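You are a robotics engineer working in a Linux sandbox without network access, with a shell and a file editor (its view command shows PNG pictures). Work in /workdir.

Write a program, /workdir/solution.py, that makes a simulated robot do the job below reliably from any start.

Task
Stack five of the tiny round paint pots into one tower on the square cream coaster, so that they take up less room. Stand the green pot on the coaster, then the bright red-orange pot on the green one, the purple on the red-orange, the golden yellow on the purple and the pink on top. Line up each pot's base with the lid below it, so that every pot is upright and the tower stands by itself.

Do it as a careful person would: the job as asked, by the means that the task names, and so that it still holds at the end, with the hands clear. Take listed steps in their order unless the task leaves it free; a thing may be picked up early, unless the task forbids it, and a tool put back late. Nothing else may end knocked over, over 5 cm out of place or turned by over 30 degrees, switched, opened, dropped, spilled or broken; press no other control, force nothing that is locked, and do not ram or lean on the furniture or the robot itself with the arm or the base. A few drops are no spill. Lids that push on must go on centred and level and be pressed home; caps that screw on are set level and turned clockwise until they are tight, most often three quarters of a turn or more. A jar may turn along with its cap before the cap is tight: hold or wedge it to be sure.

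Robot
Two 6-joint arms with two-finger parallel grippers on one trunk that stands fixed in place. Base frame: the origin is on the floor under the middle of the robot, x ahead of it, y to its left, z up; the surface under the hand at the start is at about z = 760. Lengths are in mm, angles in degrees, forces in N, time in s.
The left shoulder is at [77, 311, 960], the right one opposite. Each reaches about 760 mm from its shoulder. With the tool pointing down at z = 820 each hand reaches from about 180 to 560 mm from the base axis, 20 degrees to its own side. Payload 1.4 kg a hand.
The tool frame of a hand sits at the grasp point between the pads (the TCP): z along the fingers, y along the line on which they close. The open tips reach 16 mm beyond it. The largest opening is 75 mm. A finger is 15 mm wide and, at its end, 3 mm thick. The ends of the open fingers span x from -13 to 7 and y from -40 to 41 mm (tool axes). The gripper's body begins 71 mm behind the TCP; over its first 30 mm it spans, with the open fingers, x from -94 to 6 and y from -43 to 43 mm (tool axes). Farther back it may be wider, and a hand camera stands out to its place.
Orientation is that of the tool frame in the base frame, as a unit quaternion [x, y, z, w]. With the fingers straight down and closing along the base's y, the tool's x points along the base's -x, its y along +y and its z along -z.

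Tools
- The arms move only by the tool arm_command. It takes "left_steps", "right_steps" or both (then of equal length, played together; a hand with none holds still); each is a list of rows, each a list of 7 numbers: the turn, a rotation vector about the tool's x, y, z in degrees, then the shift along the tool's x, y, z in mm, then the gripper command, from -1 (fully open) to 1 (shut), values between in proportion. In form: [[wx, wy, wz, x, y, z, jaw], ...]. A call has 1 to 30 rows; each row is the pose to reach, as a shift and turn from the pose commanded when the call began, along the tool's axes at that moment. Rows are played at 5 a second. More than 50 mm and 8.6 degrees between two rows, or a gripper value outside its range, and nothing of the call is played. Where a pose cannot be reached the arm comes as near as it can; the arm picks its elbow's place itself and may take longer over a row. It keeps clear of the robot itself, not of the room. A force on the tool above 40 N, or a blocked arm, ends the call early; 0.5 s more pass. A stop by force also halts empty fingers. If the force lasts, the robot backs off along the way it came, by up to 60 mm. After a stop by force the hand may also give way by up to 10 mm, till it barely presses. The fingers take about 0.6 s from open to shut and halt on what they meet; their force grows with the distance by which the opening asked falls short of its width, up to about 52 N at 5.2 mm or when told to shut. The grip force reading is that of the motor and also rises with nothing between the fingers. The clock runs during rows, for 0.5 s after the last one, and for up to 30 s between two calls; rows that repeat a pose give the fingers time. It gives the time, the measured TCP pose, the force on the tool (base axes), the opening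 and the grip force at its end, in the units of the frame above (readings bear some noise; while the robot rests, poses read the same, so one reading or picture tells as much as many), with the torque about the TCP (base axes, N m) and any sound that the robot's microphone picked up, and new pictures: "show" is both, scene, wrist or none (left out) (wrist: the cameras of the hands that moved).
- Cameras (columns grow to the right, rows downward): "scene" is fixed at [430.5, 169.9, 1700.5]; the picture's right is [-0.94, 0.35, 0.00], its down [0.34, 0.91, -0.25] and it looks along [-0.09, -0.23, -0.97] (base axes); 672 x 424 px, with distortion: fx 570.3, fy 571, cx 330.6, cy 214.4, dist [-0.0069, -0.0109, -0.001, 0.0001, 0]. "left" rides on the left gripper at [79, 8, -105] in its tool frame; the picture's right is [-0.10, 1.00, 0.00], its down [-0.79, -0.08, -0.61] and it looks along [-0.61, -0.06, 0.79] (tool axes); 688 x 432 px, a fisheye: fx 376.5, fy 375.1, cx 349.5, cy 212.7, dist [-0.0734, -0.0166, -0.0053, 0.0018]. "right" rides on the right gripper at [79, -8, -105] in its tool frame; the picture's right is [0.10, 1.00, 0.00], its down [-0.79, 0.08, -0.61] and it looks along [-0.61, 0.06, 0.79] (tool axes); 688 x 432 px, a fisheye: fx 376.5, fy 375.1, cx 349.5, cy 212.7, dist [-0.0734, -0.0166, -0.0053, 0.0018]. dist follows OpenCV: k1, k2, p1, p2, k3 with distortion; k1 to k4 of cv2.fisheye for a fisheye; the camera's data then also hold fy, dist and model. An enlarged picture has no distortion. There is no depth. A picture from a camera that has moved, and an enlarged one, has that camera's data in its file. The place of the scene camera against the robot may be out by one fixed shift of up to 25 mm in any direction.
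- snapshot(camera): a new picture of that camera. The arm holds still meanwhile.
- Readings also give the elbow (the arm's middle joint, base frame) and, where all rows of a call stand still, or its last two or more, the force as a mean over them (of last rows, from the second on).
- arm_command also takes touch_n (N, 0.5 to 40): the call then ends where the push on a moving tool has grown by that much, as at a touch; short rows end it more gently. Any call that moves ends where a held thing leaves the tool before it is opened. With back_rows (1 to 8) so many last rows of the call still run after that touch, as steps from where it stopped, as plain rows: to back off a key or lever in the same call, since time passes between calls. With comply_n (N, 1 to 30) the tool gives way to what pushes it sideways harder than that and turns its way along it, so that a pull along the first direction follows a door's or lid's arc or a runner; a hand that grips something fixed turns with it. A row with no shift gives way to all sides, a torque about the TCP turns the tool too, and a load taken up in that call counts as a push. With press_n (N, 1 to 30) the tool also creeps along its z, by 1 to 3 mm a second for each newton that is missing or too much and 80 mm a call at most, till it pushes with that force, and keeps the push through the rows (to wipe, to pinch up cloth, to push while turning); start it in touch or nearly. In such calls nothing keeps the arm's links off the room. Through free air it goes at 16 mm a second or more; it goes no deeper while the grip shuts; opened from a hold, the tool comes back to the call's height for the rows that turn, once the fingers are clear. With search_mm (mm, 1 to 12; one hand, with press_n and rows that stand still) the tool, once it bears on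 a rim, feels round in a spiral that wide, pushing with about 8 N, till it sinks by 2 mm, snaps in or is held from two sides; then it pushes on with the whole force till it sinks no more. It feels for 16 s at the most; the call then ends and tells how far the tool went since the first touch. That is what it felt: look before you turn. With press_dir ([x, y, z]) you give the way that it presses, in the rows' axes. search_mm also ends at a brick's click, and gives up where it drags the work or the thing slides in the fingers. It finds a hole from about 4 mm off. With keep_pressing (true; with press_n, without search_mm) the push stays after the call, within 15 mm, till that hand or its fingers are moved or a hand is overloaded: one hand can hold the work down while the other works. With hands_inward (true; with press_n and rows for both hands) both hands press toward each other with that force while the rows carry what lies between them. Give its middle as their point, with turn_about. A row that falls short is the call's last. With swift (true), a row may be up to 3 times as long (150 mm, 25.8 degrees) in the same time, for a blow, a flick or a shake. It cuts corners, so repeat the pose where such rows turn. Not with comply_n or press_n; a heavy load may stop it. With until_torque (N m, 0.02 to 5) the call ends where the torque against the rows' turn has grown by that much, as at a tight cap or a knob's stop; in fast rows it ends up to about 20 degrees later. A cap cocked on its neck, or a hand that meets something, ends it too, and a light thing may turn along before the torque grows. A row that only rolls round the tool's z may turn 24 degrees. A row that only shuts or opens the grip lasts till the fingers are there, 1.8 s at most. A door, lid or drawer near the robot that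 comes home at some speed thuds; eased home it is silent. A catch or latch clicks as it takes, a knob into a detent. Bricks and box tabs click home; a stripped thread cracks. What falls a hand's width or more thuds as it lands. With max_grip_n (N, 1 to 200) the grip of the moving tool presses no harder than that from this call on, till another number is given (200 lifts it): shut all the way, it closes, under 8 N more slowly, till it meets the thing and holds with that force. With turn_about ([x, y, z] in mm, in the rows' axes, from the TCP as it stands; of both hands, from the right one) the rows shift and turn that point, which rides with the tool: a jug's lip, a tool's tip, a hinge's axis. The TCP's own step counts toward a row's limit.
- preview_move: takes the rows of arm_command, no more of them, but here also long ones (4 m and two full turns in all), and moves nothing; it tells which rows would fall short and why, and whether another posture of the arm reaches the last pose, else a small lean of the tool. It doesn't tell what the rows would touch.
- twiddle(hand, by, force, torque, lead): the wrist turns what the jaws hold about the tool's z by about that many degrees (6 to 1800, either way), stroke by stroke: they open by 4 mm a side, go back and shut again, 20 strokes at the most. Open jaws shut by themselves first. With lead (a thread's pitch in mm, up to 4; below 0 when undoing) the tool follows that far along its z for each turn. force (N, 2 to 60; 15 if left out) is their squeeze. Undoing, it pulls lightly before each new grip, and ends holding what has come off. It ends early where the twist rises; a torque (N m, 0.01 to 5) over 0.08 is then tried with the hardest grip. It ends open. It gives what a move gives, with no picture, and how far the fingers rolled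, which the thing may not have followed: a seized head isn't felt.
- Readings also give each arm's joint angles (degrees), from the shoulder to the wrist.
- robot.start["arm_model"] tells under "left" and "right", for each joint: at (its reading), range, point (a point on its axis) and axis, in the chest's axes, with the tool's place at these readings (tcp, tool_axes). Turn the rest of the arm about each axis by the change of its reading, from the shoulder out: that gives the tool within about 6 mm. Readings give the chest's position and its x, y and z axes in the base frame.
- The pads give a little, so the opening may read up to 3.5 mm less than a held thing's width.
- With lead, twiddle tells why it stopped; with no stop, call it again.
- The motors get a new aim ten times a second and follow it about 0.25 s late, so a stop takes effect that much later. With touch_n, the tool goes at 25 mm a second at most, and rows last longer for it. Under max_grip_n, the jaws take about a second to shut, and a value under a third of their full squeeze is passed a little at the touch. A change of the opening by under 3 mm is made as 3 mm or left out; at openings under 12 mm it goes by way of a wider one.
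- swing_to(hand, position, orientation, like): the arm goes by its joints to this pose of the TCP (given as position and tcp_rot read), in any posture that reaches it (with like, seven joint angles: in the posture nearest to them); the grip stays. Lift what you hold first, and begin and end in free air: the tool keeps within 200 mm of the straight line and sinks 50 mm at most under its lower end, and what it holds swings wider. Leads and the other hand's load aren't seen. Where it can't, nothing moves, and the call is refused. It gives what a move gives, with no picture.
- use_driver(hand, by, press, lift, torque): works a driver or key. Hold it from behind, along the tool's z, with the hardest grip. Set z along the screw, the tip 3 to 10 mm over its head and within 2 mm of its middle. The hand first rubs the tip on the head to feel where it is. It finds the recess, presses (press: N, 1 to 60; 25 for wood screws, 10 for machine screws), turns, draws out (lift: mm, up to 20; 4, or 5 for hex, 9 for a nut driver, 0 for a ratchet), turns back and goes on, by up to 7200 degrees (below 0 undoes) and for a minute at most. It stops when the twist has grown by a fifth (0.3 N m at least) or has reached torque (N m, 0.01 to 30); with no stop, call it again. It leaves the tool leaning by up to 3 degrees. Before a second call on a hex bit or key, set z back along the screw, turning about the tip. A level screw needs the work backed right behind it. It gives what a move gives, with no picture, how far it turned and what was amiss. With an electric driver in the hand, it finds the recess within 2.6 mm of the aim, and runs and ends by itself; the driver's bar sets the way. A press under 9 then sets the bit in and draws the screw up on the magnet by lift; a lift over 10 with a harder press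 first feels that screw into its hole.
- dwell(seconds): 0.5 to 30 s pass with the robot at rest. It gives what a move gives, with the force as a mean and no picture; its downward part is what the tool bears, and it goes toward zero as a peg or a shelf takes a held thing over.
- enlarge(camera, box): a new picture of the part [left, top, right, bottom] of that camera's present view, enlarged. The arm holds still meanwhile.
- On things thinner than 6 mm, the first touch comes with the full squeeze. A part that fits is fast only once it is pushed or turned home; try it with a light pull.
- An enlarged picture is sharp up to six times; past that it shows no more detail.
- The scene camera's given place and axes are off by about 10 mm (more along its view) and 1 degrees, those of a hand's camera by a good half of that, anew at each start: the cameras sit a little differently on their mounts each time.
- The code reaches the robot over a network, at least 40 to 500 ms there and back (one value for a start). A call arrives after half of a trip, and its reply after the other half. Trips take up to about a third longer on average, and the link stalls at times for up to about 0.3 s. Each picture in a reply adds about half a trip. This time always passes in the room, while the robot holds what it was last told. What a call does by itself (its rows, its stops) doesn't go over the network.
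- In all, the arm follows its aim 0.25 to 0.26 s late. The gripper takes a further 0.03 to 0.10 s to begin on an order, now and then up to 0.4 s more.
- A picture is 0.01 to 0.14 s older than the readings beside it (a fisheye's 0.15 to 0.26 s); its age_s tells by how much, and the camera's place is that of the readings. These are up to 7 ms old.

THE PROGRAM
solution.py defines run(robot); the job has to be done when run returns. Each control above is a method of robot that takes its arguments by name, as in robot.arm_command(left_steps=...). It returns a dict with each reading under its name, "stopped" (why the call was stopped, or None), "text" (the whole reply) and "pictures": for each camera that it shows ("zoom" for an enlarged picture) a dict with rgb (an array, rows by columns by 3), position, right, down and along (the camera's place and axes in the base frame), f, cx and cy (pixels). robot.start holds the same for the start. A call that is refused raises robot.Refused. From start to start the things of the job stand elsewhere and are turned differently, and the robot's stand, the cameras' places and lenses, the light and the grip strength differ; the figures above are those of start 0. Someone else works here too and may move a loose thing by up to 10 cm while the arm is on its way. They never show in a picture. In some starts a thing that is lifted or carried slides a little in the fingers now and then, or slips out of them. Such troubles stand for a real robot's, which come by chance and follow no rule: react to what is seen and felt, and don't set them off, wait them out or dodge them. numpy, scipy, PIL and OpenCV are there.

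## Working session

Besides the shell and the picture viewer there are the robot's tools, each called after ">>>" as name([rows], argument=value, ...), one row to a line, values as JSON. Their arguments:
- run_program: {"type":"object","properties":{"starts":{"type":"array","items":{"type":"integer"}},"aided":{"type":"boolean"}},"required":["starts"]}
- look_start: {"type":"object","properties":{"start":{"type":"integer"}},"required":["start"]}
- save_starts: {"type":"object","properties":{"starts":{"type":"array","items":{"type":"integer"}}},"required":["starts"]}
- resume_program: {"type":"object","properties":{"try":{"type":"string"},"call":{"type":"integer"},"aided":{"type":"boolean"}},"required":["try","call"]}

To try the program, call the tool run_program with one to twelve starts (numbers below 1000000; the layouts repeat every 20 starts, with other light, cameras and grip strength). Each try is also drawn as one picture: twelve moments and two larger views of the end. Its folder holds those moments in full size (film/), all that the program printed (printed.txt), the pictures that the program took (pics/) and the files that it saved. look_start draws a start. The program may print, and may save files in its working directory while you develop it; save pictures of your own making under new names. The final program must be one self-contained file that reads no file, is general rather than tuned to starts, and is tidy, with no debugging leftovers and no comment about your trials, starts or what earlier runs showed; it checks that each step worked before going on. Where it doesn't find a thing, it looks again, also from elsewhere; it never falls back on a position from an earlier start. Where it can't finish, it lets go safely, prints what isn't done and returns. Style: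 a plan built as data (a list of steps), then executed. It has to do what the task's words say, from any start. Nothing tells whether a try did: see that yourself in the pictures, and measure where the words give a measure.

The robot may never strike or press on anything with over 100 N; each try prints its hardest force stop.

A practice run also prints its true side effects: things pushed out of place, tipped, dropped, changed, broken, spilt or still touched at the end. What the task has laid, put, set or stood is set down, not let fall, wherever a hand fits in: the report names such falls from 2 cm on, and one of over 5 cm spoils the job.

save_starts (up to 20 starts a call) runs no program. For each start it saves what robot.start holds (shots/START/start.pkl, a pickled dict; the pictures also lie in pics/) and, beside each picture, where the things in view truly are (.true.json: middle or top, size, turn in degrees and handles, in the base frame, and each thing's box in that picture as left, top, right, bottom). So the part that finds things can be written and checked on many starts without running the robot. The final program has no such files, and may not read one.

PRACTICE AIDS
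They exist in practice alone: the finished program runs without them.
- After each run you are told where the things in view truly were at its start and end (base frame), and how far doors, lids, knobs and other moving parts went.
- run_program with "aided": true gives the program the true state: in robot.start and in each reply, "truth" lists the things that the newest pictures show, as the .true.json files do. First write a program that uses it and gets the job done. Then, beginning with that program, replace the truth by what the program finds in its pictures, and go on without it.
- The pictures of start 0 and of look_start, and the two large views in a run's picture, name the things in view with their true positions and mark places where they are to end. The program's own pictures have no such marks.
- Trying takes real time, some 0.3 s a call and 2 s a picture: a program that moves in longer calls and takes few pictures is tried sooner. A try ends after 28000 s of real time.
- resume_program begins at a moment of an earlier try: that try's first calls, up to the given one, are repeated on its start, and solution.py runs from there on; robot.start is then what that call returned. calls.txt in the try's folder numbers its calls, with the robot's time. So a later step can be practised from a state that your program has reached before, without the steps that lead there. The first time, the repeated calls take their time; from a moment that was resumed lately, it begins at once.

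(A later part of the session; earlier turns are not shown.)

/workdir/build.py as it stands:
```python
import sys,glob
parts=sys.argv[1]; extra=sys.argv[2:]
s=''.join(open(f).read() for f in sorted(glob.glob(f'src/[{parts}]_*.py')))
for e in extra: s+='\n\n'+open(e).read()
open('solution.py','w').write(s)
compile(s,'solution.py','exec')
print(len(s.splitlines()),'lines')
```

```bash
cd /workdir && cat src/c_things.py src/d_arm.py
```

```text
# ---------------------------------------------------------------- finding things

@dataclass
class Lid:
    """The middle of a lid's ring, its normal and the direction in which its hinge lies."""
    centre: np.ndarray
    normal: np.ndarray
    hinge: np.ndarray = None
    quality: float = 0.0

    @property
    def base(self):
        return self.centre - RING_HEIGHT * self.normal


def paleness(rgb):
    return np.log(np.float32(rgb.min(-1)) + 20)


def edge_directions(image, step, softness):
    gy, gx = np.gradient(blur(image, max(softness / step, 0.5)), step)
    size = np.hypot(gx, gy) + 0.06
    return gx / size, gy / size


def kernel_grid(radius, step):
    t = np.arange(-int(radius / step), int(radius / step) + 1) * step
    return np.meshgrid(t, t)


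def lid_colour(view, lid):
    """Which pot's paint shows inside a ring: None if it is washed out or no such paint."""
    rgb, points, _ = view.flatten(lid.centre, lid.normal, 14, 0.5)
    radius = np.linalg.norm(points - lid.centre, axis=-1)
    tint = np.sqrt(np.median(rgb[np.abs(radius - RING_RADIUS) < 0.5], 0) + 1)  # half the light's, half the paint's
    hsv = cv2.cvtColor(np.float32(rgb / tint), cv2.COLOR_RGB2HSV)[radius < 10]
    paint = hsv[hsv[:, 1] >= np.percentile(hsv[:, 1], 85)]
    hue = np.degrees(np.angle(np.exp(1j * np.radians(paint[:, 0])).mean()))
    names = [name for name, (low, high) in HUES.items() if (hue - low) % 360 < high - low]
    return names[0] if names and paint[:, 1].mean() > 0.3 else None


def ring_candidates(view, centre, normal, span, step):
    """Places in a plane that look like the inner edge of a lid's ring, best first."""
    rgb, points, valid = view.flatten(centre, normal, span + 14, step)
    sight = view.place - centre
    slant = plane_axes(normal) @ sight / (sight @ normal)
    x, y = kernel_grid(14, step)
    r = np.hypot(x, y) + 1e-6
    edge = RING_RADIUS - RING_TUBE * np.minimum(np.hypot(1, (x * slant[0] + y * slant[1]) / r), 3)
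    weight = np.exp(-0.5 * ((r - edge) / max(0.3, 0.6 * step))**2)
    weight /= weight.sum() * r
    gx, gy = edge_directions(paleness(rgb), step, 0.3)
    score = cv2.filter2D(gx * valid, -1, weight * x) + cv2.filter2D(gy * valid, -1, weight * y)
    peaks = (score > 0.3) & (score == cv2.dilate(score, np.ones((int(12 / step),) * 2, np.uint8)))
    return sorted(zip(score[peaks], points[peaks]), key=lambda found: -found[0])


def fit_lid(view, lid, ways=np.eye(3), pinch=None):
    """Fit the edge of a lid's disc and both edges of its ring, shifting it along the given ways.

    A lid that is held by pads closed along pinch may also lean, and is partly covered.
    """
    light = np.log(np.float32(blur(view.rgb, 0.7)) + 20)
    angle = np.tile(np.linspace(0, 2 * np.pi, 120, endpoint=False), 3)
    side = np.repeat([0.0, -1.0, 1.0], 120)
    radius, rise = np.where(side == 0, [[DISC_RADIUS], [DISC_RISE]], [[RING_RADIUS], [0]])
    centre, normal = lid.centre, lid.normal
    for span in (0.6, 0.45, 0.35, 0.3):
        a, b = plane_axes(normal)
        outward = np.outer(np.cos(angle), a) + np.outer(np.sin(angle), b)
        middles = centre + np.outer(rise, normal)
        sight = middles + radius[:, None] * outward - view.place
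        stretch = np.hypot(1, np.sum(sight * outward, 1) / (sight @ normal))
        t = np.arange(-span - 0.1, span + 0.11, 0.025)
        radii = radius[:, None] + stretch[:, None] * (side[:, None] * RING_TUBE + t)
        pixels = view.project(middles[:, None] + outward[:, None] * radii[..., None])
        profile = cv2.GaussianBlur(sample(light, pixels), (13, 1), 2)
        slope = np.where(side[:, None] == 0, np.abs(np.gradient(profile, 0.025, axis=1)).max(-1),
                         -side[:, None] * np.gradient(profile.min(-1), 0.025, axis=1))
        best = slope.argmax(1)
        pixels = pixels[np.arange(len(best)), best]
        bare = (side <= 0) | (pinch is None or np.abs(outward @ pinch) < 0.82)
        found = bare & (best > 3) & (best < len(t) - 4) & (slope.max(1) > 0.3) & view.holds(pixels)
        if found.sum() < 60:
            return None
        rays = view.rays(pixels[found]) @ view.axes.T
        leans = np.array([a, b])[:0 if pinch is None else 2] / RING_RADIUS

        def pose(x):
            return centre + x[:len(ways)] @ ways, unit(normal + x[len(ways):] @ leans)

        def miss(x):
            c, n = pose(x)
            offsets = c + np.outer(rise[found], n) - view.place
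            hits = rays * (offsets @ n / (rays @ n))[:, None] - offsets
            return (np.linalg.norm(hits, axis=1) - radius[found]) / stretch[found] - side[found] * RING_TUBE

        fit = least_squares(miss, np.zeros(len(ways) + len(leans)), loss="cauchy", f_scale=span / 6)
        centre, normal = pose(fit.x)
    return Lid(centre, normal, lid.hinge, np.sum(np.abs(fit.fun) < 0.15) / bare.sum())


def best_lid(lids):
    return max(filter(None, lids), key=lambda lid: lid.quality, default=None)


def track_lid(view, lid, pinch):
    """A held lid, which may have slid down or swung between the pads; None if it cannot be made out."""
    sight, forward = unit(lid.centre - view.place), np.cross(pinch, lid.normal)

    def fit(centre, normal):
        found = fit_lid(view, Lid(centre, normal), pinch=pinch)
        if found is None or found.quality < 0.4:
            return None
        moved, swing = found.centre - lid.centre, abs(found.normal @ forward)
        return found if abs(moved @ pinch) < 4 and abs(moved @ forward) < 4 + 12 * swing else None

    best = fit(lid.centre, lid.normal)
    for enough, swings in ((0.66, [0, 3, -3]), (0.6, [7, -7, 12, -12]), (0.57, [18, -18, 26, -26, 35, -35])):
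        if best is None or best.quality < enough:
            normals = turn(np.outer(np.radians(swings), pinch)) @ lid.normal
            starts = [(centre, normal) for normal in normals[normals @ sight < -0.12] for slide in range(-2, 10, 2)
                      for _, centre in ring_candidates(view, lid.centre - slide * lid.normal, normal, 8, 0.3)[:1]]
            best = best_lid([best, *(fit(*start) for start in starts)])
    return best


def hinge_direction(view, lid):
    """The hinge is the pale, even flap beside the ring; a smaller tab lies opposite."""
    a, b = plane_axes(lid.normal)
    angle = np.radians(np.arange(0, 360, 3.0))
    outward = (np.outer(np.cos(angle), a) + np.outer(np.sin(angle), b))[:, None]
    across = np.cross(lid.normal, outward)

    def likeness(near, far, width):
        r, s = (v.reshape(1, -1, 1) for v in np.meshgrid(np.linspace(near, far, 6), np.linspace(-width, width, 9)))
        pale = paleness(sample(view.rgb, view.project(lid.centre + r * outward + s * across)))
        return pale.mean(1) - 2 * pale.std(1)

    score = likeness(14.5, 18.5, 3.2) + 0.6 * np.roll(likeness(14.2, 16.3, 2.8), len(angle) // 2)
    return outward[score.argmax(), 0]


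def standing_lids(view, expected, span):
    """The level lids that a close-up shows round a place."""
    lids = [fit_lid(view, Lid(place, UP)) for _, place in ring_candidates(view, expected, UP, span, 0.35)[:2]]
    lids = [lid for lid in lids if lid and lid.quality > 0.4]
    for lid in lids:
        lid.hinge = hinge_direction(view, lid)
    return lids


def likely_lids(views, least):
    """What looks like a pot standing on the table: its colour and its lid, the likeliest first."""
    seen, height = [], TABLE_Z + RING_HEIGHT
    for view in views:
        ray = view.axes @ view.rays([view.size * [0.5, 0.3 if view.fisheye else 0.5]])[0]
        middle = view.place + ray * min((view.place[2] - height) / max(-ray[2], 0.01), 1200)
        span, most = (280, 20) if view.fisheye else (190, 10)
        for score, place in ring_candidates(view, point(middle, height), UP, span, 0.5)[:most]:
            lid = Lid(place, UP, quality=float(score))
            name = score > least and lid_colour(view, lid)
            if name and np.all((place[:2] > WORK_AREA[0]) & (place[:2] < WORK_AREA[1])):
                lid.hinge = hinge_direction(view, lid)
                seen.append((name, lid))
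    return sorted(seen, key=lambda found: -found[1].quality)


def find_coaster(view, centre, span, side=COASTER_SIDE):
    """The score and the middle of the top of the best smooth cream square in a view, or None."""
    step = 1.0
    rgb, points, valid = view.flatten(point(centre, TABLE_Z + COASTER_HEIGHT), UP, span + 40, step)
    pale = paleness(rgb)
    hsv = cv2.cvtColor(np.float32(blur(rgb, 1)) / 255, cv2.COLOR_RGB2HSV)
    rough = blur(np.abs(pale - blur(pale, 2)), 2)
    cream = np.float32(valid & (rough < 0.025) & (hsv[..., 1] < 0.42) & (hsv[..., 2] > 0.35))
    gx, gy = edge_directions(pale, step, 0.7)
    x, y = kernel_grid(50, step)
    best, place = 0.0, None
    for angle in np.radians(np.arange(0, 90, 4)):
        c, s = np.cos(angle), np.sin(angle)
        u, v = c * x + s * y, c * y - s * x
        ends = np.exp(-0.5 * (np.abs(u) - side / 2)**2) * (np.abs(v) < 30) * -np.sign(u)
        sides = np.exp(-0.5 * (np.abs(v) - side / 2)**2) * (np.abs(u) < 30) * -np.sign(v)
        edge = cv2.filter2D(gx * valid, -1, c * ends - s * sides) + cv2.filter2D(gy * valid, -1, s * ends + c * sides)
        inner = np.float32(np.maximum(np.abs(u), np.abs(v)) < 30)
        score = edge / np.sum(np.abs(ends) + np.abs(sides)) * cv2.filter2D(cream, -1, inner / inner.sum())
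        if score.max() > best:
            best, place = float(score.max()), points[np.unravel_index(score.argmax(), score.shape)]
    return (best, place) if best > 0.15 else None


def size_up_coaster(views):
    """The coaster's place, and the factor by which the map must grow for it to have its true size."""
    fits = []
    for view in views:
        rough = find_coaster(view, WORK_AREA.mean(0), 300)
        for factor in np.arange(0.93, 1.075, 0.01) if rough else ():
            found = find_coaster(view, rough[1], 5, COASTER_SIDE / factor)
            if found:
                fits.append((*found, factor))
    dbg('coasters', sorted([(round(s, 2), round(float(f), 2), int(p[0]), int(p[1])) for s, p, f in fits])[::-1][:4])
    if not fits:
        raise Trouble("the coaster is not to be seen")
    return max(fits, key=lambda fit: fit[0])[1:]


def finger_apexes(views):
    """Rays to the tips of both fingers: they alone stay dark in views from several places."""
    brightest = np.max([view.rgb.max(2) for view in views], 0)
    dark = np.uint8(blur(brightest, 1.0) < 0.5 * np.median(brightest))
    dark = cv2.morphologyEx(dark, cv2.MORPH_OPEN, cv2.getStructuringElement(cv2.MORPH_ELLIPSE, (7, 7)))
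    count, labels, stats, _ = cv2.connectedComponentsWithStats(dark)
    apexes = []
    for i in 1 + np.argsort(-stats[1:, cv2.CC_STAT_AREA])[:2]:
        rows, columns = np.nonzero(labels == i)
        if len(rows) > 2500:
            apexes.append([columns[rows < rows.min() + 5].mean(), rows.min()])
    return views[0].rays(sorted(apexes)) if len(apexes) == 2 else None

# ---------------------------------------------------------------- arms

class Kinematics:
    """One arm's joints, for many poses at a time."""

    ELBOW = 2
    LEAST_BEND = np.radians(18)

    def __init__(self, start, side):
        model = start["arm_model"][side]
        chest, chest_axes = np.array(start["chest position"]), np.array(start["chest axes"])
        real = np.linalg.norm(model["axis"], axis=1) > 0.5
        self.home = np.radians(model["at"])[real]
        self.limits = np.radians(model["range"])[real].T
        self.limits[0, self.ELBOW] = self.LEAST_BEND
        self.points = np.array(model["point"])[real] @ chest_axes + chest
        self.axes = unit(np.array(model["axis"])[real] @ chest_axes)
        self.tcp = np.array(model["tcp"]) @ chest_axes + chest
        self.tool = Rotation.from_matrix((np.array(model["tool_axes"]) @ chest_axes).T).as_matrix()

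    def _chain(self, joints):
        rotation, shift = np.tile(np.eye(3), (len(joints), 1, 1)), np.zeros((len(joints), 3))
        points, axes = [], []
        for pivot, axis, angle in zip(self.points, self.axes, (joints - self.home).T):
            points.append(rotation @ pivot + shift)
            axes.append(rotation @ axis)
            rotation = rotation @ turn(np.outer(angle, axis))
            shift = points[-1] - rotation @ pivot
        return rotation @ self.tcp + shift, rotation @ self.tool, np.stack(points, 1), np.stack(axes, 1)

    def forward(self, joints):
        return self._chain(np.atleast_2d(joints))[:2]

    def inverse(self, places, axes):
        """Joint angles for poses, and the room to the nearest joint limit (below 0: out of reach)."""
        places, axes = np.reshape(places, (-1, 3)), np.reshape(axes, (-1, 3, 3))
        joints = np.tile(np.radians([0.0, 45, 80, 35, 90, 0]), (len(places), 1))
        outward = places - self.points[0]
        joints[:, 0] = np.arctan2(outward[:, 1], outward[:, 0]) * np.sign(self.axes[0, 2])
        for _ in range(25):
            tcp, tool, pivots, hinges = self._chain(joints)
            miss = np.c_[places - tcp, 200 * turn_vector(axes @ tool.transpose(0, 2, 1))]
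            if np.abs(miss).max() < 0.01:
                break
            slopes = np.concatenate([np.cross(hinges, tcp[:, None] - pivots), 200 * hinges], 2)
            step = np.linalg.solve(slopes @ slopes.transpose(0, 2, 1) + 25 * np.eye(6), slopes @ miss[..., None])[..., 0]
            step *= np.minimum(1, 0.5 / (np.abs(step).max(1, keepdims=True) + 1e-12))
            joints = np.clip(joints + step, *self.limits)
        room = np.degrees(np.minimum(joints - self.limits[0], self.limits[1] - joints).min(1))
        stretch = 340 * (np.cos(self.LEAST_BEND / 2) - np.cos(joints[:, self.ELBOW] / 2))  # a straight arm gains little
        return joints, np.where(np.abs(miss).max(1) < 0.5, np.minimum(room, stretch), -1.0)


class Arm:
    """One arm with its gripper and camera. Poses are true ones, in the map's frame."""

    FRICTION = np.radians([0.22, 0.8, 0.5, 0.3, 0.12, 0.25])  # how far each joint trails its aim

    def __init__(self, robot, side):
        self.robot, self.side = robot, side
        self.sign = 1 if side == "left" else -1
        self.model = Kinematics(robot.start, side)
        self.base = self.model.points[0]
        self.reply = robot.start
        self.aim = self.read()
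        self.opening = FULL_OPENING
        self.shift, self.twist = np.zeros(3), np.eye(3)  # from the pose read to the true one
        self.sag = np.zeros(6)
        camera = View(robot.start["pictures"][side])
        self.mount_place = (camera.place - self.aim[0]) @ self.aim[1]
        self.mount_axes = self.aim[1].T @ camera.axes

    def reading(self, name):
        return self.reply[f"{self.side}_{name}"]

    def read(self):
        return np.array(self.reading("position"), float), Rotation.from_quat(self.reading("tcp_rot")).as_matrix()

    def pose(self):
        place, axes = self.read()
        return place + self.shift, self.twist @ axes

    def solve(self, places, axes):
        return self.model.inverse(places - self.shift, self.twist.T @ np.asarray(axes))

    def _play(self, path, pace, **options):
        """Send joint angles as rows of at most pace mm; raises Trouble if the arm is stopped."""
        joints = [self.model.inverse(*self.aim)[0][0]]
        for goal in path:
            places, axes = self.model.forward(np.linspace(joints[-1], goal, 9))
            length = np.linalg.norm(np.diff(places, axis=0), axis=1).max() * 8
            angle = np.linalg.norm(turn_vector(axes[1:] @ axes[:-1].transpose(0, 2, 1)), axis=1).max() * 8
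            rows = int(max(length / pace, np.degrees(angle) / min(7, pace / 3))) + 1
            joints.extend(np.linspace(joints[-1], goal, rows + 1)[1:])
        places, axes = self.model.forward(np.array(joints[1:]))
        for first in range(0, len(places), 30):
            part = slice(first, first + 30)
            turns = np.degrees(turn_vector(self.aim[1].T @ axes[part]))
            self._send(np.c_[turns, (places[part] - self.aim[0]) @ self.aim[1]],
                       (places[part][-1], axes[part][-1]), **options)

    def _send(self, rows, aim, **options):
        jaw = np.full(len(rows), 1 - 2 * self.opening / FULL_OPENING)
        self.reply = self.robot.arm_command(**{f"{self.side}_steps": np.c_[rows, jaw].tolist()}, **options)
        self.aim = aim
        if self.reply["stopped"] or "out of reach" in self.reply["text"]:
            self.aim = self.read()
            raise Trouble(f"the {self.side} arm stopped short ({self.reply['stopped'] or 'out of reach'})")

    def _joints(self, places, axes, margin=6.0, most=40, spot=np.zeros(3)):
        """Joint angles that put a spot of the hand on places; it leans outward where the arm is short."""
        places, axes = np.reshape(places, (-1, 1, 3)), np.reshape(axes, (-1, 1, 3, 3))
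        leans = np.linspace(0, most, 17)
        sideways = unit(np.cross(places - self.base, UP)) * np.radians(leans)[:, None]
        axes = turn(sideways.reshape(-1, 3)).reshape(len(places), -1, 3, 3) @ axes
        joints, room = self.solve(places - axes @ spot, axes)
        room = room.reshape(len(places), -1)
        if room.max(1).min() < 0:
            raise Trouble(f"the {self.side} arm cannot reach that far")
        best = np.argmax(np.where(room < 0, -99, np.minimum(room, margin) - 0.3 * leans), 1)
        return joints.reshape(len(places), -1, 6)[np.arange(len(places)), best]

    def travel(self, poses, pace=30):
        """Go through poses on straight lines and come to rest."""
        legs = []
        for first, last in zip([self.pose(), *poses], poses):
            angle = np.degrees(np.linalg.norm(turn_vector(last[1] @ first[1].T)))
            legs.append(between(first, last, int(max(np.linalg.norm(last[0] - first[0]) / pace, angle / 6)) + 1))
        joints = self._joints(*map(np.concatenate, zip(*legs)))
        self._play(np.r_[joints, joints[-1:]] + self.sag, pace)

    def route(self, first, last, pace):
        """The poses between two others along which all joints turn evenly."""
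        ends = self._joints([first[0], last[0]], [first[1], last[1]])
        count = max(apart(first[0], last[0]) / pace, np.degrees(np.abs(ends[1] - ends[0]).max()) / 12)
        places, axes = self.model.forward(np.linspace(*ends, int(count) + 2))
        return places + self.shift, self.twist @ axes

    def fly(self, place, axes):
        """Go up, across over everything on the table, and down."""
        ends = [(point(p, max(p[2], CRUISE_Z)), a) for p, a in (self.pose(), (place, axes))]
        places, turned = self.route(*ends, pace=60)
        places[:, 2] = np.maximum(places[:, 2], CRUISE_Z)
        self.travel([*zip(places, turned), (place, axes)])

    def rise(self, height=HOVER):
        place, axes = self.pose()
        self.travel([(place + height * UP, axes)], pace=10)

    def stance(self, place, heading):
        """The most upright pose that reaches a place."""
        axes = tool_axes(heading, np.arange(0, 63, 3.0))
        _, room = self.solve(np.tile(place, (len(axes), 1)), axes)
        return np.array(place, float), axes[np.argmax(room > 6)]

    def viewpoint(self, target, swing):
        """A pose at cruising height that has a target in the middle of the view, clear of the fingers."""
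        heading = heading_of(target - self.base) + swing
        back, tilt = (v.ravel() for v in np.meshgrid(np.arange(-30, 260, 15.0), np.arange(0, 46, 5.0)))
        axes = tool_axes(heading, tilt)
        places = point(target, CRUISE_Z) + back[:, None] * tool_axes(heading, 0)[:, 0]
        sight = np.einsum("ni,nij->nj", target - places - axes @ self.mount_place, axes @ self.mount_axes)
        cost = 1000 * np.abs(unit(sight)[:, 1] + 0.22) + np.linalg.norm(sight, axis=1)
        best = np.argmin(cost + 100 * shortfall(self.solve(places, axes)[1], 6))
        return places[best], axes[best]

    def park(self):
        self.fly(*self.stance((230, 520 * self.sign, 1010), 40 * self.sign))

    def creep(self, spot, place, axes):
        """A short, exact move: each joint is aimed beyond its goal by what friction holds back."""
        goal = self._joints(place, axes, margin=1.0, most=8, spot=spot)[0]
        now = self.model.inverse(*self.read())[0][0]
        lead = self.sag + np.clip((goal - now) / 0.15, -self.FRICTION, self.FRICTION)
        try:
            self._play([now + lead, goal + lead, goal + lead, goal + lead, goal + self.sag], 6)
        except Trouble:
            return  # friction alone can stop an outstretched arm; the next look tells where it is
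        short = goal - self.model.inverse(*self.read())[0][0]
        self.sag += 0.4 * np.clip(short, -self.FRICTION, self.FRICTION)

    def set_jaws(self, opening, **options):
        self.opening = opening
        self._send(np.zeros((1, 6)), self.aim, **options)

    def picture(self):
        """A new view from the hand once it has settled, posed where the hand is thought to be."""
        self.reply = self.robot.dwell(seconds=0.5)
        view = View(self.robot.snapshot(camera=self.side)["pictures"][self.side])
        place, axes = self.pose()
        view.place, view.axes = place + axes @ self.mount_place, axes @ self.mount_axes
        view.reading = self.read()
        return view

    def close_up(self, view, box):
        return View(self.robot.enlarge(camera=self.side, box=box)["pictures"]["zoom"]).posed_like(view)

    def seen_at(self, view):
        """Take the hand's true pose from its located view."""
        axes = view.axes @ self.mount_axes.T
        place, told = view.reading
        self.shift, self.twist = view.place - axes @ self.mount_place - place, axes @ told.T

    def calibrate(self, apex_rays):
        """Find the camera's place on the hand from the rays to both open fingertips."""
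        rays = apex_rays @ self.mount_axes.T
        tips = FINGER_APEX + [0, self.reading("grip_width") / 2, 0]
        tips = np.array([tips * [1, -1, 1], tips])
        across = np.eye(3) - rays[:, :, None] * rays[:, None, :]
        place = np.linalg.solve(across.sum(0), np.einsum("nij,nj->i", across, tips))
        believable = np.linalg.norm(place - self.mount_place) < 35
        if believable:
            self.mount_place = place
        return believable
```

```bash
cd /workdir && cat src/e_room.py
```

```text
# ---------------------------------------------------------------- room for the hand

def hand_points(opening):
    """Points on the outside of a hand, in the tool frame."""
    outline = np.array([[7, -65, 22], [7, -6, 9], [6, 16, 3], [-4, 16, 3], [-24, -6, 9],
                        [-46, -31, 15], [-68, -44, 18], [-95, -51, 20], [-95, -65, 20]])
    steps = np.arange(0, len(outline) - 0.9, 0.5)
    x, z, thickness = (np.interp(steps, np.arange(len(outline)), column) for column in outline.T)
    fingers = [np.c_[x, side * (opening / 2 + outer * thickness), z] for side in (-1, 1) for outer in (0, 1)]

    def block(xs, ys, zs):
        return np.stack(np.meshgrid(xs, ys, zs), -1).reshape(-1, 3)

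    plate = block(np.linspace(-96, 6, 6), np.linspace(-50, 50, 5), [-65])
    motor = block([-17], [-20, 20], np.linspace(-90, -190, 5))
    stalk = block([10, 35, 60], [0], [-114])
    camera = block([68, 98], [-22, 0, 22], [-103, -135])
    return np.concatenate([*fingers, plate, motor, stalk, camera])


def clearances(places, axes, points, posts):
    """For each pose, the gap between points of the hand and each upright post (x, y, top, radius)."""
    world = (places[:, None] + points @ axes.transpose(0, 2, 1))[:, :, None]
    beside = np.linalg.norm(world[..., :2] - posts[:, :2], axis=-1) - posts[:, 3]
    return np.hypot(np.maximum(beside, 0), np.maximum(world[..., 2] - posts[:, 2], 0)).min(1)


def shortfall(value, wanted):
    return np.maximum(0, wanted - value)**2


def table_layout(views):
    """Points of open table, where two views show the same speckle, and points that things cover."""
    step = 1.5
    corner = WORK_AREA[0] - 70
    points = level_grid(corner, ((WORK_AREA[1] + 70 - corner) / step).astype(int)[::-1], step, TABLE_Z)
    tops = [top_view(view, points, step, 5) for view in views]
    count = sum(np.float32(shown) for _, _, shown in tops)
    signs = [np.tanh(2 * blur(speckle, 1)) * shown for speckle, _, shown in tops]
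    power = blur(sum(sign**2 for sign in signs), 4) + 0.05 * count + 1e-6
    agreement = blur(sum(a * b for a, b in combinations(signs, 2)) * 2 / np.maximum(count - 1, 1), 4) / power
    seen, bare = count >= 2, agreement > 0.42
    disc = cv2.getStructuringElement(cv2.MORPH_ELLIPSE, (25, 25))
    covered = cv2.morphologyEx(np.uint8(seen & ~bare), cv2.MORPH_OPEN, disc) > 0
    clear = cv2.erode(np.uint8(seen & ~covered), disc, iterations=2, borderValue=0) > 0
    clutter = points[::10, ::10][covered[::10, ::10]]
    way = clutter[:, None, :2] * np.linspace(0.3, 1, 30)[:, None]
    on_table = sample(np.uint8(clear), (way - corner) / step).any(1)  # the floor has no table before it
    return points[::10, ::10][clear[::10, ::10]], clutter[on_table]
```

```bash
cd /workdir && cat src/f_job.py; cat d.sh; cat fin.py
```

```text
class Table:
    """What is known to be where, and which poses of a hand that leaves room for."""

    def __init__(self):
        self.map = None
        self.scene = None  # the scene camera's view, posed in the map's frame
        self.to_scale = False
        self.open = self.clutter = np.zeros((0, 3))
        self.coaster = None
        self.pots = {}  # the lids of those whose place is known
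        self.tower = []
        self.last_seen = {}  # where the others were
        self.shunned = []  # poses of a hand in which something went wrong

    def top(self, level=None):
        """The point on which the pot of a level, or the next pot, is to stand."""
        below = self.tower[:level]
        return self.pots[below[-1]].centre + (POT_HEIGHT - RING_HEIGHT) * UP if below else self.coaster

    def stands_true(self, lid, level, slack=0.0):
        """Whether a pot stands square on what is below that level of the tower."""
        miss = lid.base - self.top(level)
        return np.hypot(*miss[:2]) < (2.3 if level else 6) + slack and abs(miss[2]) < 4

    def rescale(self, factor, about, views=()):
        """Stretch the map, and with it what stands on it and the cameras over it."""
        about = point(about, TABLE_Z)
        self.map.rescale(factor, about)
        for view in (self.scene, *views):
            view.place = about + factor * (view.place - about)
        for points in (self.open, self.clutter, self.coaster, *(lid.centre for lid in self.pots.values())):
            points[..., :2] = about[:2] + factor * (points[..., :2] - about[:2])

    def is_new(self, lid):
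        return all(apart(lid.centre, other.centre) > 20 for other in self.pots.values())

    def forget(self, name):
        self.last_seen[name] = self.pots.pop(name).centre

    def posts(self, without):
        return np.reshape([[*lid.centre + UP, 20] for name, lid in self.pots.items() if name not in without], (-1, 4))

    def rate(self, arm, places, axes, without):
        """How awkward each pose is: near a joint limit, near another thing or leaning far."""
        room = np.minimum(arm.solve(places, axes)[1], arm.solve(places + HOVER * UP, axes)[1])
        points = hand_points(RELEASE_OPENING)
        body = points[points[:, 2] < -40]
        near = self.clutter[np.linalg.norm(self.clutter[:, :2] - places[:, :2].mean(0), axis=1) < 150]
        tall = np.c_[near + CLUTTER_HEIGHT * UP, np.full(len(near), 15)]
        gaps = np.c_[clearances(places, axes, points, self.posts(without)),
                     clearances(places, axes, body, np.array([[0, 0, TABLE_Z, np.inf], [*self.coaster, 50]]))]
        tilt = np.degrees(np.arccos(-axes[:, 2, 2].clip(-1, 1)))
        cost = (0.1 * shortfall(room, 14) + 0.04 * shortfall(gaps, 28).sum(1)
                + 0.005 * shortfall(clearances(places, axes, points, np.array([[*self.coaster, 45]]))[:, 0], 20)
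                + 0.06 * shortfall(clearances(places, axes, body[::2], tall).min(1, initial=99), 25)
                + 0.002 * tilt**2 + 0.05 * shortfall(-tilt, -34))
        for place, turned in self.shunned:
            cost += 6 * (np.linalg.norm((places - place)[:, :2], axis=1) < 30) * (np.sum(axes * turned, (1, 2)) > 2.8)
        return cost + BLOCKED * (2 * (room < 1.5) + (gaps.min(1) < 2))

    def free_spots(self, near, shoulder):
        """Places of open table with room round them and in easy reach, the nearest first."""
        things = np.r_[self.posts([]), [[*self.coaster, 60]]]
        room = (np.linalg.norm(self.open[:, None, :2] - things[:, :2], axis=-1) - things[:, 3]).min(1)
        faults = shortfall(room, 45) + shortfall(-np.linalg.norm(self.open[:, :2] - shoulder[:2], axis=1), -610)
        spots = self.open[faults == faults.min()]
        return spots[np.argsort(np.linalg.norm(spots[:, :2] - near[:2], axis=1))]


# ---------------------------------------------------------------- the job

class Job:
    """The steps that a plan is made of, and the looks and moves that they share."""

    LOOKOUTS = {"left": [((330, 60, 945), -20), ((350, 0, 935), -35), ((410, 50, 930), -45)],
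                "right": [((330, -100, 945), 20), ((350, -30, 935), 0), ((420, -100, 930), 35), ((490, -90, 930), -10)]}

    def __init__(self, robot):
        self.robot = robot
        self.arms = [Arm(robot, side) for side in ("left", "right")]
        self.arm = None  # the one at work; the other is parked
        self.table = Table()
        self.axes = None  # how the hand is turned for the next pick or setting down
        self.held = None  # the lid of the held pot, in the tool frame
        self.held_name = None
        self.tries = Counter()

    def vary(self, what, choices):
        """The first choice at the first try, the next at the next."""
        self.tries[what] += 1
        return choices[(self.tries[what] - 1) % len(choices)]

    # -- looking

    def use(self, arm):
        if self.arm not in (None, arm):
            self.arm.park()
        self.arm = arm

    def look(self):
        view = self.arm.picture()
        found = self.table.map.locate(view)
        dbg('look', found and len(found[0]))
        if found:
            self.arm.seen_at(view)
        return view

    def look_at(self, target, swing=0):
        """A view of a place from cruising height, with the arm at work if it is near enough."""
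        if self.arm is None or apart(target, self.arm.base) > 680:
            self.use(min(self.arms, key=lambda arm: apart(target, arm.base)))
        self.arm.fly(*self.arm.viewpoint(target, swing))
        return self.look()

    def tour(self, arm, aside):
        """Take an arm to each of its lookouts in turn."""
        self.use(arm)
        for place, heading in self.LOOKOUTS[arm.side]:
            arm.fly(*arm.stance(np.add(place, (0, aside, 0)), heading + aside / 2))
            yield

    def scene_tiles(self):
        """Close-ups from the scene camera that cover the work area, with both arms out of the way."""
        self.use(None)
        scene = self.table.scene
        wanted = scene.project(level_grid(WORK_AREA[0], (35, 31), 20, TABLE_Z)).reshape(-1, 2)
        boxes = [[left, top, left + 256, top + 160] for left in (208, 0, 416) for top in (132, 0, 264)]
        return [View(self.robot.enlarge(camera="scene", box=box)["pictures"]["zoom"]).posed_like(scene)
                for box in boxes if np.all((wanted > box[:2]) & (wanted < box[2:]), 1).sum() > 25]

    def measure(self, view, expected, span, name=None, heights=()):
        """A standing pot's lid, from a close-up round the place where it is expected."""
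        if not view.holds(view.project(expected)):
            return None
        zoom = self.arm.close_up(view, view.box_round(expected, span + 16))
        lids = [lid for z in {expected[2], *heights} for lid in standing_lids(zoom, point(expected, z), span)]
        lid = best_lid(lid for lid in lids if name is None or lid_colour(zoom, lid) in (name, None))
        dbg('measure', name, lid and (lid.centre, lid.centre - expected, round(float(lid.quality), 2), lid_colour(zoom, lid)))
        return lid

    def follow(self, name, view, span, by_colour=False):
        """Measure a pot anew, or forget its place."""
        lid = self.measure(view, self.table.pots[name].centre, span, name if by_colour else None)
        if lid is None:
            self.table.forget(name)
            raise Trouble(f"the {name} pot is not where it was")
        self.table.pots[name] = lid
        return lid

    def follow_coaster(self, view, span=120):
        """Measure the coaster anew; whatever stands on it goes with it. False if it is not seen."""
        found = find_coaster(view, self.table.coaster, span)
        dbg('coaster', found, self.table.coaster)
        if found:
            moved, self.table.coaster = found[1] - self.table.coaster, found[1]
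            for name in self.table.tower if np.linalg.norm(moved) > 6 else ():
                self.table.pots[name].centre += moved
        return found is not None

    def follow_top(self, view, zoom):
        """Measure anew what the held pot is coming down on. False if it is no longer there."""
        table = self.table
        if not table.tower:
            found = find_coaster(view, table.coaster, 90)  # in its place, it is mostly hidden by the hand
            dbg('below', found)
            return found is None or found[0] < 0.25 or apart(found[1], table.coaster) < 8
        was = table.pots[table.tower[-1]]
        places = [was.centre, *(place for _, place in ring_candidates(zoom, was.centre, UP, 6, 0.35)[:2])]
        lid = best_lid(fit_lid(zoom, Lid(place, UP, was.hinge), plane_axes(UP)) for place in places)
        dbg('below', lid and (round(float(lid.quality), 2), lid.centre - was.centre))
        if lid and lid.quality > 0.32 and apart(lid.centre, was.centre) < 6:
            table.pots[table.tower[-1]] = lid
            return True
        return lid is not None and lid.quality > 0.2 and apart(lid.centre, was.centre) < 1

    def tower_top(self, view):
        """The lid and the level of the highest pot that stands over the coaster at its own level."""
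        for level, name in reversed(list(enumerate(ORDER))):
            expected = self.table.coaster + (level * POT_HEIGHT + RING_HEIGHT) * UP
            lid = self.measure(view, expected, 18, name)
            if lid and abs(lid.centre[2] - expected[2]) < 4:
                return lid, level
        return None, 0

    def in_hand(self, lid):
        place, axes = self.arm.pose()
        return Lid((lid.centre - place) @ axes, lid.normal @ axes)

    def holding(self):
        return self.held is not None and 18 < self.arm.reading("grip_width") < 31

    def watch_held(self):
        """Look at the held pot, which may have slid; returns its lid in the map's frame and the views."""
        if not self.holding():
            raise Trouble(f"the {self.held_name} pot is not between the fingers")
        view = self.look()
        place, axes = self.arm.pose()
        lid = Lid(place + axes @ self.held.centre, axes @ self.held.normal)
        zoom = self.arm.close_up(view, view.box_round(lid.centre - 7 * lid.normal, 33))
        lid = track_lid(zoom, lid, axes[:, 1])
        dbg('held', lid and ((lid.centre - place) @ axes, lid.normal @ axes, round(lean(lid.normal), 1), round(float(lid.quality), 2)), self.arm.reading("grip_width"))
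        if lid:
            self.held = self.in_hand(lid)
        return lid, view, zoom

    # -- choosing poses

    def choose_grip(self, name, far=False):
        """The arm and the turn of its hand that take a pot best, or None.

        A far grip leans too much for the camera to see the lid, so it serves only to fetch a pot.
        """
        table, lid = self.table, self.table.pots[name]
        tilts, spot = (np.arange(36, 57, 2.0), TIP_POINT) if far else (np.arange(0, 41, 4.0), GRIP_POINT)
        tilt, heading = np.meshgrid(tilts, np.arange(-130, 131, 10.0), indexing="ij")
        axes = tool_axes(heading.ravel(), tilt.ravel())
        off_hinge = np.degrees(np.arccos(np.abs(axes[:, :, 1] @ lid.hinge).clip(0, 1)))
        below = [other for other in table.tower if apart(table.pots[other].centre, lid.centre) < 15]
        options = []
        for arm in self.arms:
            cost = table.rate(arm, lid.centre - axes @ spot, axes, [name, *below]) + 0.01 * shortfall(off_hinge, 75)
            if not far:
                placing = table.rate(arm, table.top() + RING_HEIGHT * UP - axes @ spot, axes, [name, *table.tower])
                cost += np.repeat(placing.reshape(tilt.shape).min(1).clip(0, 200), tilt.shape[1])
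            options.append((cost.min() + (arm is not self.arm), arm, cost.argmin()))
        cost, arm, best = min(options, key=lambda option: option[0])
        dbg('grip', name, far, [(round(c, 1), a.side, tilt.ravel()[i], heading.ravel()[i], round(off_hinge[i])) for c, a, i in options])
        return (arm, axes[best]) if cost < BLOCKED else None

    def levelled(self, axes):
        """The nearest way to hold the hand in which the held pot is upright."""
        return turn_onto(axes @ self.held.normal, UP) @ axes

    def over(self, target, axes, gap):
        """Where the hand is when the held pot's base is a gap above a target."""
        return target + gap * UP - axes @ self.held.base

    def choose_setting(self, target, without):
        """The cost and the turn of the hand that stand the held pot on a target best."""
        swing = np.arange(-180, 180, 10.0)
        axes = turn(np.outer(np.radians(swing), UP)) @ self.levelled(self.arm.pose()[1])
        cost = self.table.rate(self.arm, self.over(target, axes, 0), axes, without) + 0.01 * np.abs(swing)
        dbg('setting', round(cost.min(), 1), swing[cost.argmin()])
        return cost.min(), axes[cost.argmin()]

    # -- moving a pot

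    def ferry(self, place, axes):
        """Take the held pot across, no higher than the things on the way need."""
        places, turned = self.arm.route(self.arm.pose(), (place, axes), pace=15)
        points = np.r_[hand_points(30), [self.held.base]]
        posts = self.table.posts([]) + [0, 0, 0, 12]
        places[:, 2] = TABLE_Z + 32 - (turned @ self.held.base)[:, 2]
        for _ in range(30):
            places[:, 2] += 5 * (clearances(places, turned, points, posts).min(1, initial=99) < 18)
        heights = np.r_[self.arm.pose()[0][2], places[:, 2], place[2]]
        places[:, 2] = np.max([heights[:-2], heights[1:-1], heights[2:]], 0)
        self.arm.travel([*zip(places, turned), (place, axes)], pace=16)

    def close_on(self, name):
        self.held, self.held_name = self.in_hand(self.table.pots.pop(name)), name
        self.held.centre[1] = 0
        self.arm.set_jaws(0, max_grip_n=GRIP_FORCE)

    def release(self):
        place, axes = self.arm.pose()
        self.table.last_seen[self.held_name] = place + axes @ self.held.centre
        self.arm.set_jaws(RELEASE_OPENING)
        self.held = None
        self.arm.rise()

    # -- getting to know the table

    def calibrate(self, arm, aside):
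        """Learn how an arm's camera sits. Returns its views that fit the map, with matches and close-ups."""
        shots, zooms = [], []
        for _ in self.tour(arm, aside):
            view = arm.picture()
            matches = self.table.map.locate(view)
            zooms.append(arm.close_up(view, [200, 30, 500, 330]))
            if matches:
                arm.seen_at(view)
                shots.append((view, matches, zooms[-1]))
        rays = finger_apexes(zooms)
        if rays is None or not arm.calibrate(rays):
            raise Trouble(f"the {arm.side} camera does not make out its fingertips")
        dbg('mount', arm.side, arm.mount_place, len(shots))
        if not shots:
            raise Trouble(f"the {arm.side} camera does not recognise the table")
        return shots

    def take_stock(self, views, zooms):
        """Note the open table, the clutter and the pots."""
        table = self.table
        table.open, clutter = table_layout(views)
        table.clutter = clutter[np.linalg.norm(clutter - table.coaster, axis=1) > 70]
        for name, lid in likely_lids(zooms, 0.55):
            if table.is_new(lid):
                table.pots.setdefault(name, lid)
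        dbg('pots', {n: (l.centre[:2], round(l.quality, 2)) for n, l in table.pots.items()}, table.coaster)

    def glances(self, near):
        """Views that may show a missing pot: round where it was, then of the whole table."""
        yield self.look_at(near)
        yield self.look_at(near, self.vary("glance", (40, -40)))
        for _, lid in likely_lids(self.scene_tiles(), 0.45):
            if self.table.is_new(lid):
                yield self.look_at(lid.centre)
        aside = self.vary("tour", (40, -40, 80, -80, 0))
        for arm in self.arms:
            for _ in self.tour(arm, aside):
                yield self.look()

    # -- steps

    def survey(self):
        """Map the table, learn how the cameras sit, and find the coaster and the pots."""
        for arm in self.arms:
            arm.park()
        self.arm, self.table = None, Table()
        table, aside = self.table, self.vary("survey", (0, 25, -25))
        scene = table.scene = View(self.robot.snapshot(camera="scene")["pictures"]["scene"])
        tiles = self.scene_tiles()
        table.map = TableMap(tiles)
        shots = [(arm, *shot) for arm in self.arms for shot in self.calibrate(arm, aside)]
        scene.axes = scene_camera_turn(scene.place, [(view, *matches) for _, view, matches, _ in shots]) @ scene.axes
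        table.map = TableMap([tile.posed_like(scene) for tile in tiles])
        shots = [(arm, view, zoom) for arm, view, _, zoom in shots if table.map.locate(view)]
        views = [view for _, view, _ in shots]
        for view in views:
            table.map.extend(view)
        table.coaster, factor = size_up_coaster([scene, *views])
        table.rescale(factor, table.coaster, views)
        for arm, view, zoom in shots:
            arm.seen_at(view)
            zoom.posed_like(view)
        self.take_stock([scene, *views], [tile.posed_like(scene) for tile in tiles] + [zoom for *_, zoom in shots])

    def find(self, name):
        """Look for a pot whose place is not known."""
        if name in self.table.pots:
            return
        for view in self.glances(self.table.last_seen.get(name, self.table.coaster)):
            for guess in [lid for colour, lid in likely_lids([view], 0.42) if colour == name][:2]:
                lid = self.measure(view, guess.centre, 22, name, [TABLE_Z + COASTER_HEIGHT + RING_HEIGHT])
                if lid:
                    self.table.pots[name] = lid
                    return
        raise Trouble(f"the {name} pot is not to be seen")

    def fetch(self, name):
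        """Bring a pot nearer if only the fingertips of an outstretched arm can reach it."""
        if self.choose_grip(name):
            return
        self.approach(name, far=True)
        lid = self.table.pots[name]
        for attempt, height in enumerate([35, 12, 2] + [0] * 9):
            self.arm.creep(TIP_POINT, lid.centre + height * UP, self.axes)
            self.look()
            dbg('far', self.in_hand(lid).centre - TIP_POINT, self.arm.reading('wrist_force'))
            if np.linalg.norm(self.in_hand(lid).centre - TIP_POINT) < 2 + 0.3 * attempt:
                break
        else:
            raise Trouble(f"the fingertips do not get round the {name} pot")
        self.close_on(name)
        self.let_go()
        self.find(name)

    def approach(self, name, far=False):
        """Hover over a pot with the fingers to both sides of its hinge."""
        for _ in range(3):
            expected, grip = self.table.pots[name], self.choose_grip(name, far)
            if grip is None:
                raise Trouble(f"no hand can take the {name} pot")
            arm, self.axes = grip
            self.use(arm)
            arm.fly(expected.centre - self.axes @ GRIP_POINT + (65 if far else HOVER) * UP, self.axes)
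            arm.set_jaws(PICK_OPENING)
            view = self.look()
            lid = self.follow(name, view, 22, by_colour=True)
            raised = COASTER_HEIGHT * (apart(lid.centre, self.table.coaster) < 42)
            factor = (view.place[2] - lid.base[2] + raised) / (view.place[2] - TABLE_Z)
            if not self.table.to_scale and abs(factor - 1) < 0.08:
                dbg('scale', factor)
                self.table.rescale(factor, view.place)  # a ring seen from close by is the finest yardstick
                self.table.to_scale = True
                lid.centre[2] = TABLE_Z + raised + RING_HEIGHT
                lid = self.follow(name, self.look(), 14)
            if apart(lid.centre, expected.centre) < 10 and abs(lid.hinge @ expected.hinge) > 0.95:
                return

    def grip(self, name):
        """Go down round a pot's lid and close on it."""
        pots = self.table.pots
        for height in (24, 18):
            self.arm.creep(GRIP_POINT, pots[name].centre + height * UP, self.axes)
        self.follow(name, self.look(), 10)
        for attempt in range(10):
            self.arm.creep(GRIP_POINT, pots[name].centre, self.axes)
            miss = self.in_hand(self.follow(name, self.look(), 8)).centre - GRIP_POINT
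            dbg('descend', miss)
            if np.all(np.abs(miss) < np.array([2.0, 1.3, 2.0]) * (1 + 0.1 * attempt)):
                break
        else:
            raise Trouble(f"the fingers do not get round the {name} pot")
        self.close_on(name)
        slack = self.vary(("grip", name), (4.5, 5.5, 7, 7))
        if self.watch_held()[0] is None or np.linalg.norm((self.held.centre - GRIP_POINT)[::2]) > slack:
            self.release()
            raise Trouble(f"the {name} pot is not well between the fingers")

    def carry(self, name):
        """Bring the held pot to just above the tower, and measure its top from there."""
        table = self.table
        for height, aside in ((32, 0), (32, 0), (50, 12), (42, -12)):
            target = table.top()
            cost, self.axes = self.choose_setting(target, table.tower)
            if cost >= BLOCKED:
                raise Trouble(f"the {name} pot cannot be stacked from this grip")
            ahead = unit(-self.axes[:, 0] * [1, 1, 0]) * 18 * self.axes[2, 2]**8
            self.ferry(self.over(target, self.axes, height) + ahead + aside * self.axes[:, 1], self.axes)
            view = self.watch_held()[1]
            if table.tower:
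                lid = self.measure(view, table.pots[table.tower[-1]].centre, 14)
                if lid and table.stands_true(lid, len(table.tower) - 1, slack=2):
                    table.pots[table.tower[-1]] = lid
                    return
            elif self.follow_coaster(view) and apart(table.coaster, target) < 10:
                return
        raise Trouble("the tower or the coaster is not where it was")

    def stack(self, name):
        """Line the held pot up with what is below it, lower it and let go."""
        table, gap, unseen = self.table, 14.0, 0
        for attempt in range(30):
            self.axes = self.levelled(self.axes)
            lead = 1.5 * point(self.axes[:, 2], 0)  # leaning fingers leave a pot a little short
            self.arm.creep(self.held.base, table.top() + lead + gap * UP, self.axes)
            lid, view, zoom = self.watch_held()
            if lid is None or (gap < 10 and not self.follow_top(view, zoom)):
                gap, unseen = 14.0, unseen + 1
                if unseen > 3:
                    break
                self.carry(name)
                continue
            miss = lid.base - table.top() - lead
            dbg('lower', gap, miss, self.arm.reading('wrist_force'))
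            off = np.hypot(*miss[:2]) - (1.0 if table.tower else 2.0) - 0.06 * attempt
            if lean(lid.normal) > 9 or off > (1.5 if gap > 10 else 4):
                gap = 14.0
            elif gap < 10 and off < 0 and miss[2] < 2.5:
                self.release()
                return
            else:
                gap = 1.5 if gap < 10 and off < 0.8 and miss[2] > 0.7 else 5.0
        raise Trouble(f"the {name} pot could not be lined up")

    def check(self, name):
        """See that the pot stands square on the one below."""
        table = self.table
        lid = self.measure(self.look(), table.top() + RING_HEIGHT * UP, 14)
        dbg('CHECK', name, lid and lid.base - table.top())
        slack = self.vary(("check", name), (0, 0.3, 0.7, 1.2, 1.2, 1.2))
        if lid is None or not table.stands_true(lid, len(table.tower), slack):
            raise Trouble(f"the {name} pot is not seen to stand true")
        table.pots[name] = lid
        table.tower.append(name)

    def let_go(self):
        """Set a held pot down on open table, and lift the open hand."""
        if self.holding():
            spots = self.table.free_spots(self.arm.pose()[0], self.arm.base)[:240:8]
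            settings = [(*self.choose_setting(spot + 4 * UP, []), spot) for spot in spots]
            _, self.axes, spot = min(settings, key=lambda setting: setting[0] + 0.03 * apart(setting[2], spots[0]))
            self.ferry(self.over(spot, self.axes, 25), self.axes)
            for gap in (12, 4, 1):
                self.watch_held()
                self.axes = self.levelled(self.axes)
                self.arm.creep(self.held.base, spot + gap * UP, self.axes)
            self.release()
        elif self.arm:
            if self.held:
                self.table.last_seen[self.held_name], self.held = point(self.arm.pose()[0], TABLE_Z), None
            self.arm.rise(25)
            self.arm.set_jaws(FULL_OPENING)

    def inspect(self):
        """Find out how much of the tower stands."""
        table, top = self.table, None
        for swing in (0, 35, -35):
            view = self.look_at(table.coaster + 10 * len(table.tower) * UP, swing)
            if self.follow_coaster(view):
                top = self.tower_top(view)
                if top[0]:
                    break
        if top is None:
            any(self.follow_coaster(view, 300) for view in self.scene_tiles())
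            raise Trouble("the coaster is not where it was")
        lid, level = top
        slack = 2 if level < len(table.tower) else 0  # that pot has passed its check
        for name in table.tower[level:]:
            table.forget(name)
        for height, name in enumerate(ORDER[:level]):
            if name not in table.tower:
                table.pots[name] = Lid(lid.centre + (height - level) * POT_HEIGHT * UP, UP, lid.hinge)
        table.tower = list(ORDER[:level])
        if lid:
            table.pots[ORDER[level]] = lid
            if table.stands_true(lid, level, slack):
                table.tower.append(ORDER[level])
        dbg('tower', table.tower)

    def clear(self):
        """Take the hands away."""
        self.use(None)


# ---------------------------------------------------------------- the plan

PER_POT = ("fetch", "approach", "grip", "carry", "stack", "check")
RECOVERY = {"survey": ["survey"], "approach": [], "grip": ["let_go"], "clear": [],
            **dict.fromkeys(["find", "inspect"], ["inspect"]),
            **dict.fromkeys(["fetch", "carry", "stack", "check", "let_go"], ["let_go", "inspect"])}
GIVING_UP = [("let_go",), ("clear",)]
MOST_SETBACKS, MOST_REPEATS = 24, 6
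FAILED_FITS = (ValueError, cv2.error)  # what the solvers raise when a picture gives them too little


def make_plan(opening):
    """The steps, each with the pot that it is for, if any."""
    return ([(action,) for action in opening]
            + [("find", name) for name in ORDER]
            + [(action, name) for name in ORDER for action in PER_POT]
            + [("clear",)])


def run(robot):
    job = Job(robot)
    plan, setbacks, trying = make_plan(["survey"]), [], True
    while plan:
        action, *pots = plan.pop(0)
        if any(name in job.table.tower for name in pots):
            continue
        dbg('STEP', action, pots)
        try:
            getattr(job, action)(*pots)
        except (Trouble, robot.Refused, *FAILED_FITS) as trouble:
            dbg('TROUBLE', trouble, '' if isinstance(trouble, Trouble) else _tb.format_exc())
            setbacks.append(f"Setback at '{action}': {trouble}.")
            print(setbacks[-1])
            if job.arm:
                job.table.shunned.append(job.arm.pose())
            if trying:
                trying = len(setbacks) < MOST_SETBACKS and setbacks.count(setbacks[-1]) < MOST_REPEATS
                plan = make_plan(RECOVERY[action]) if trying else list(GIVING_UP)
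    left = ORDER[len(job.table.tower):]
    print(f"Not done: still to be stacked: {', '.join(left)}." if left else "The five pots stand in one tower.")
#!/bin/bash
# d.sh RUNGLOB [extra exclude regex]
grep -v -E "look|notice${2:+|$2}" runs/$1/dbg.txt | sed 's/array//g; s/np.float64//g; s/  */ /g' | cut -c1-200
import glob,re
s=''.join(open(f).read() for f in sorted(glob.glob('src/[a-f]_*.py')))
s=''.join(l for l in s.splitlines(True) if not l.lstrip().startswith('dbg('))
s=re.sub(r'\n{4,}','\n\n\n',s)
assert 'dbg' not in s
compile(s,'solution.py','exec'); open('solution.py','w').write(s); print(len(s.splitlines()),'lines')
```

```bash
cd /workdir && python3 build.py a-f devwrap.py && cat devwrap.py | head -60
```

```text
1410 lines


# ---- dev recorder
import pickle as _pk, time as _time, traceback as _tb, builtins as _bi
_real_run = run
_DBG = []
def dbg(*a):
    with open('dbg.txt', 'a') as f:
        with np.printoptions(precision=2, suppress=True, linewidth=220):
            _bi.print(f'[{len(_DBG) - 1}]', *a, file=f)
class _Rec:
    def __init__(s, r):
        s._r = r; s.Refused = r.Refused; s.start = r.start; s._keep('start', {}, r.start)
    def _keep(s, n, k, o):
        o = dict(o)
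        o['pictures'] = {c: {**p, 'rgb': cv2.imencode('.png', np.asarray(p['rgb']), [cv2.IMWRITE_PNG_COMPRESSION, 1])[1]} for c, p in o.get('pictures', {}).items()}
        _DBG.append((n, k, o))
    def __getattr__(s, n):
        f = getattr(s._r, n)
        def g(**k):
            o = f(**k); s._keep(n, k, o); return o
        return g
def run(robot):
    try:
        _real_run(_Rec(robot))
    except Exception:
        dbg(_tb.format_exc()); raise
    finally:
        _pk.dump(_DBG, open('log.pkl', 'wb')); _pk.dump(_VIS, open('vis.pkl', 'wb'))
_VIS = []
def _pack(v):
    return dict(place=v.place.copy(), axes=v.axes.copy())
def _lid(l):
    return l and dict(centre=l.centre.copy(), normal=l.normal.copy(), hinge=l.hinge, quality=l.quality)
def _hook():
    me, wh = Job.measure, Job.watch_held
    def common(s):
        return dict(i=len(_DBG) - 1, pose=s.arm.pose(), side=s.arm.side, tower=list(s.table.tower), top=s.table.top().copy(), width=s.arm.reading('grip_width'))
    def measure(s, view, expected, span, name=None, heights=()):
        n = len(_DBG); r = me(s, view, expected, span, name, heights)
        if len(_DBG) > n: _VIS.append(dict(kind='measure', name=name, expected=expected.copy(), span=span, view=_pack(view), result=_lid(r), **common(s)))
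        return r
    def watch_held(s):
        before = _lid(s.held); r = wh(s)
        _VIS.append(dict(kind='held', name=s.held_name, before=before, view=_pack(r[1]), result=_lid(r[0]), **common(s)))
        return r
    Job.measure, Job.watch_held = measure, watch_held
_hook()
```

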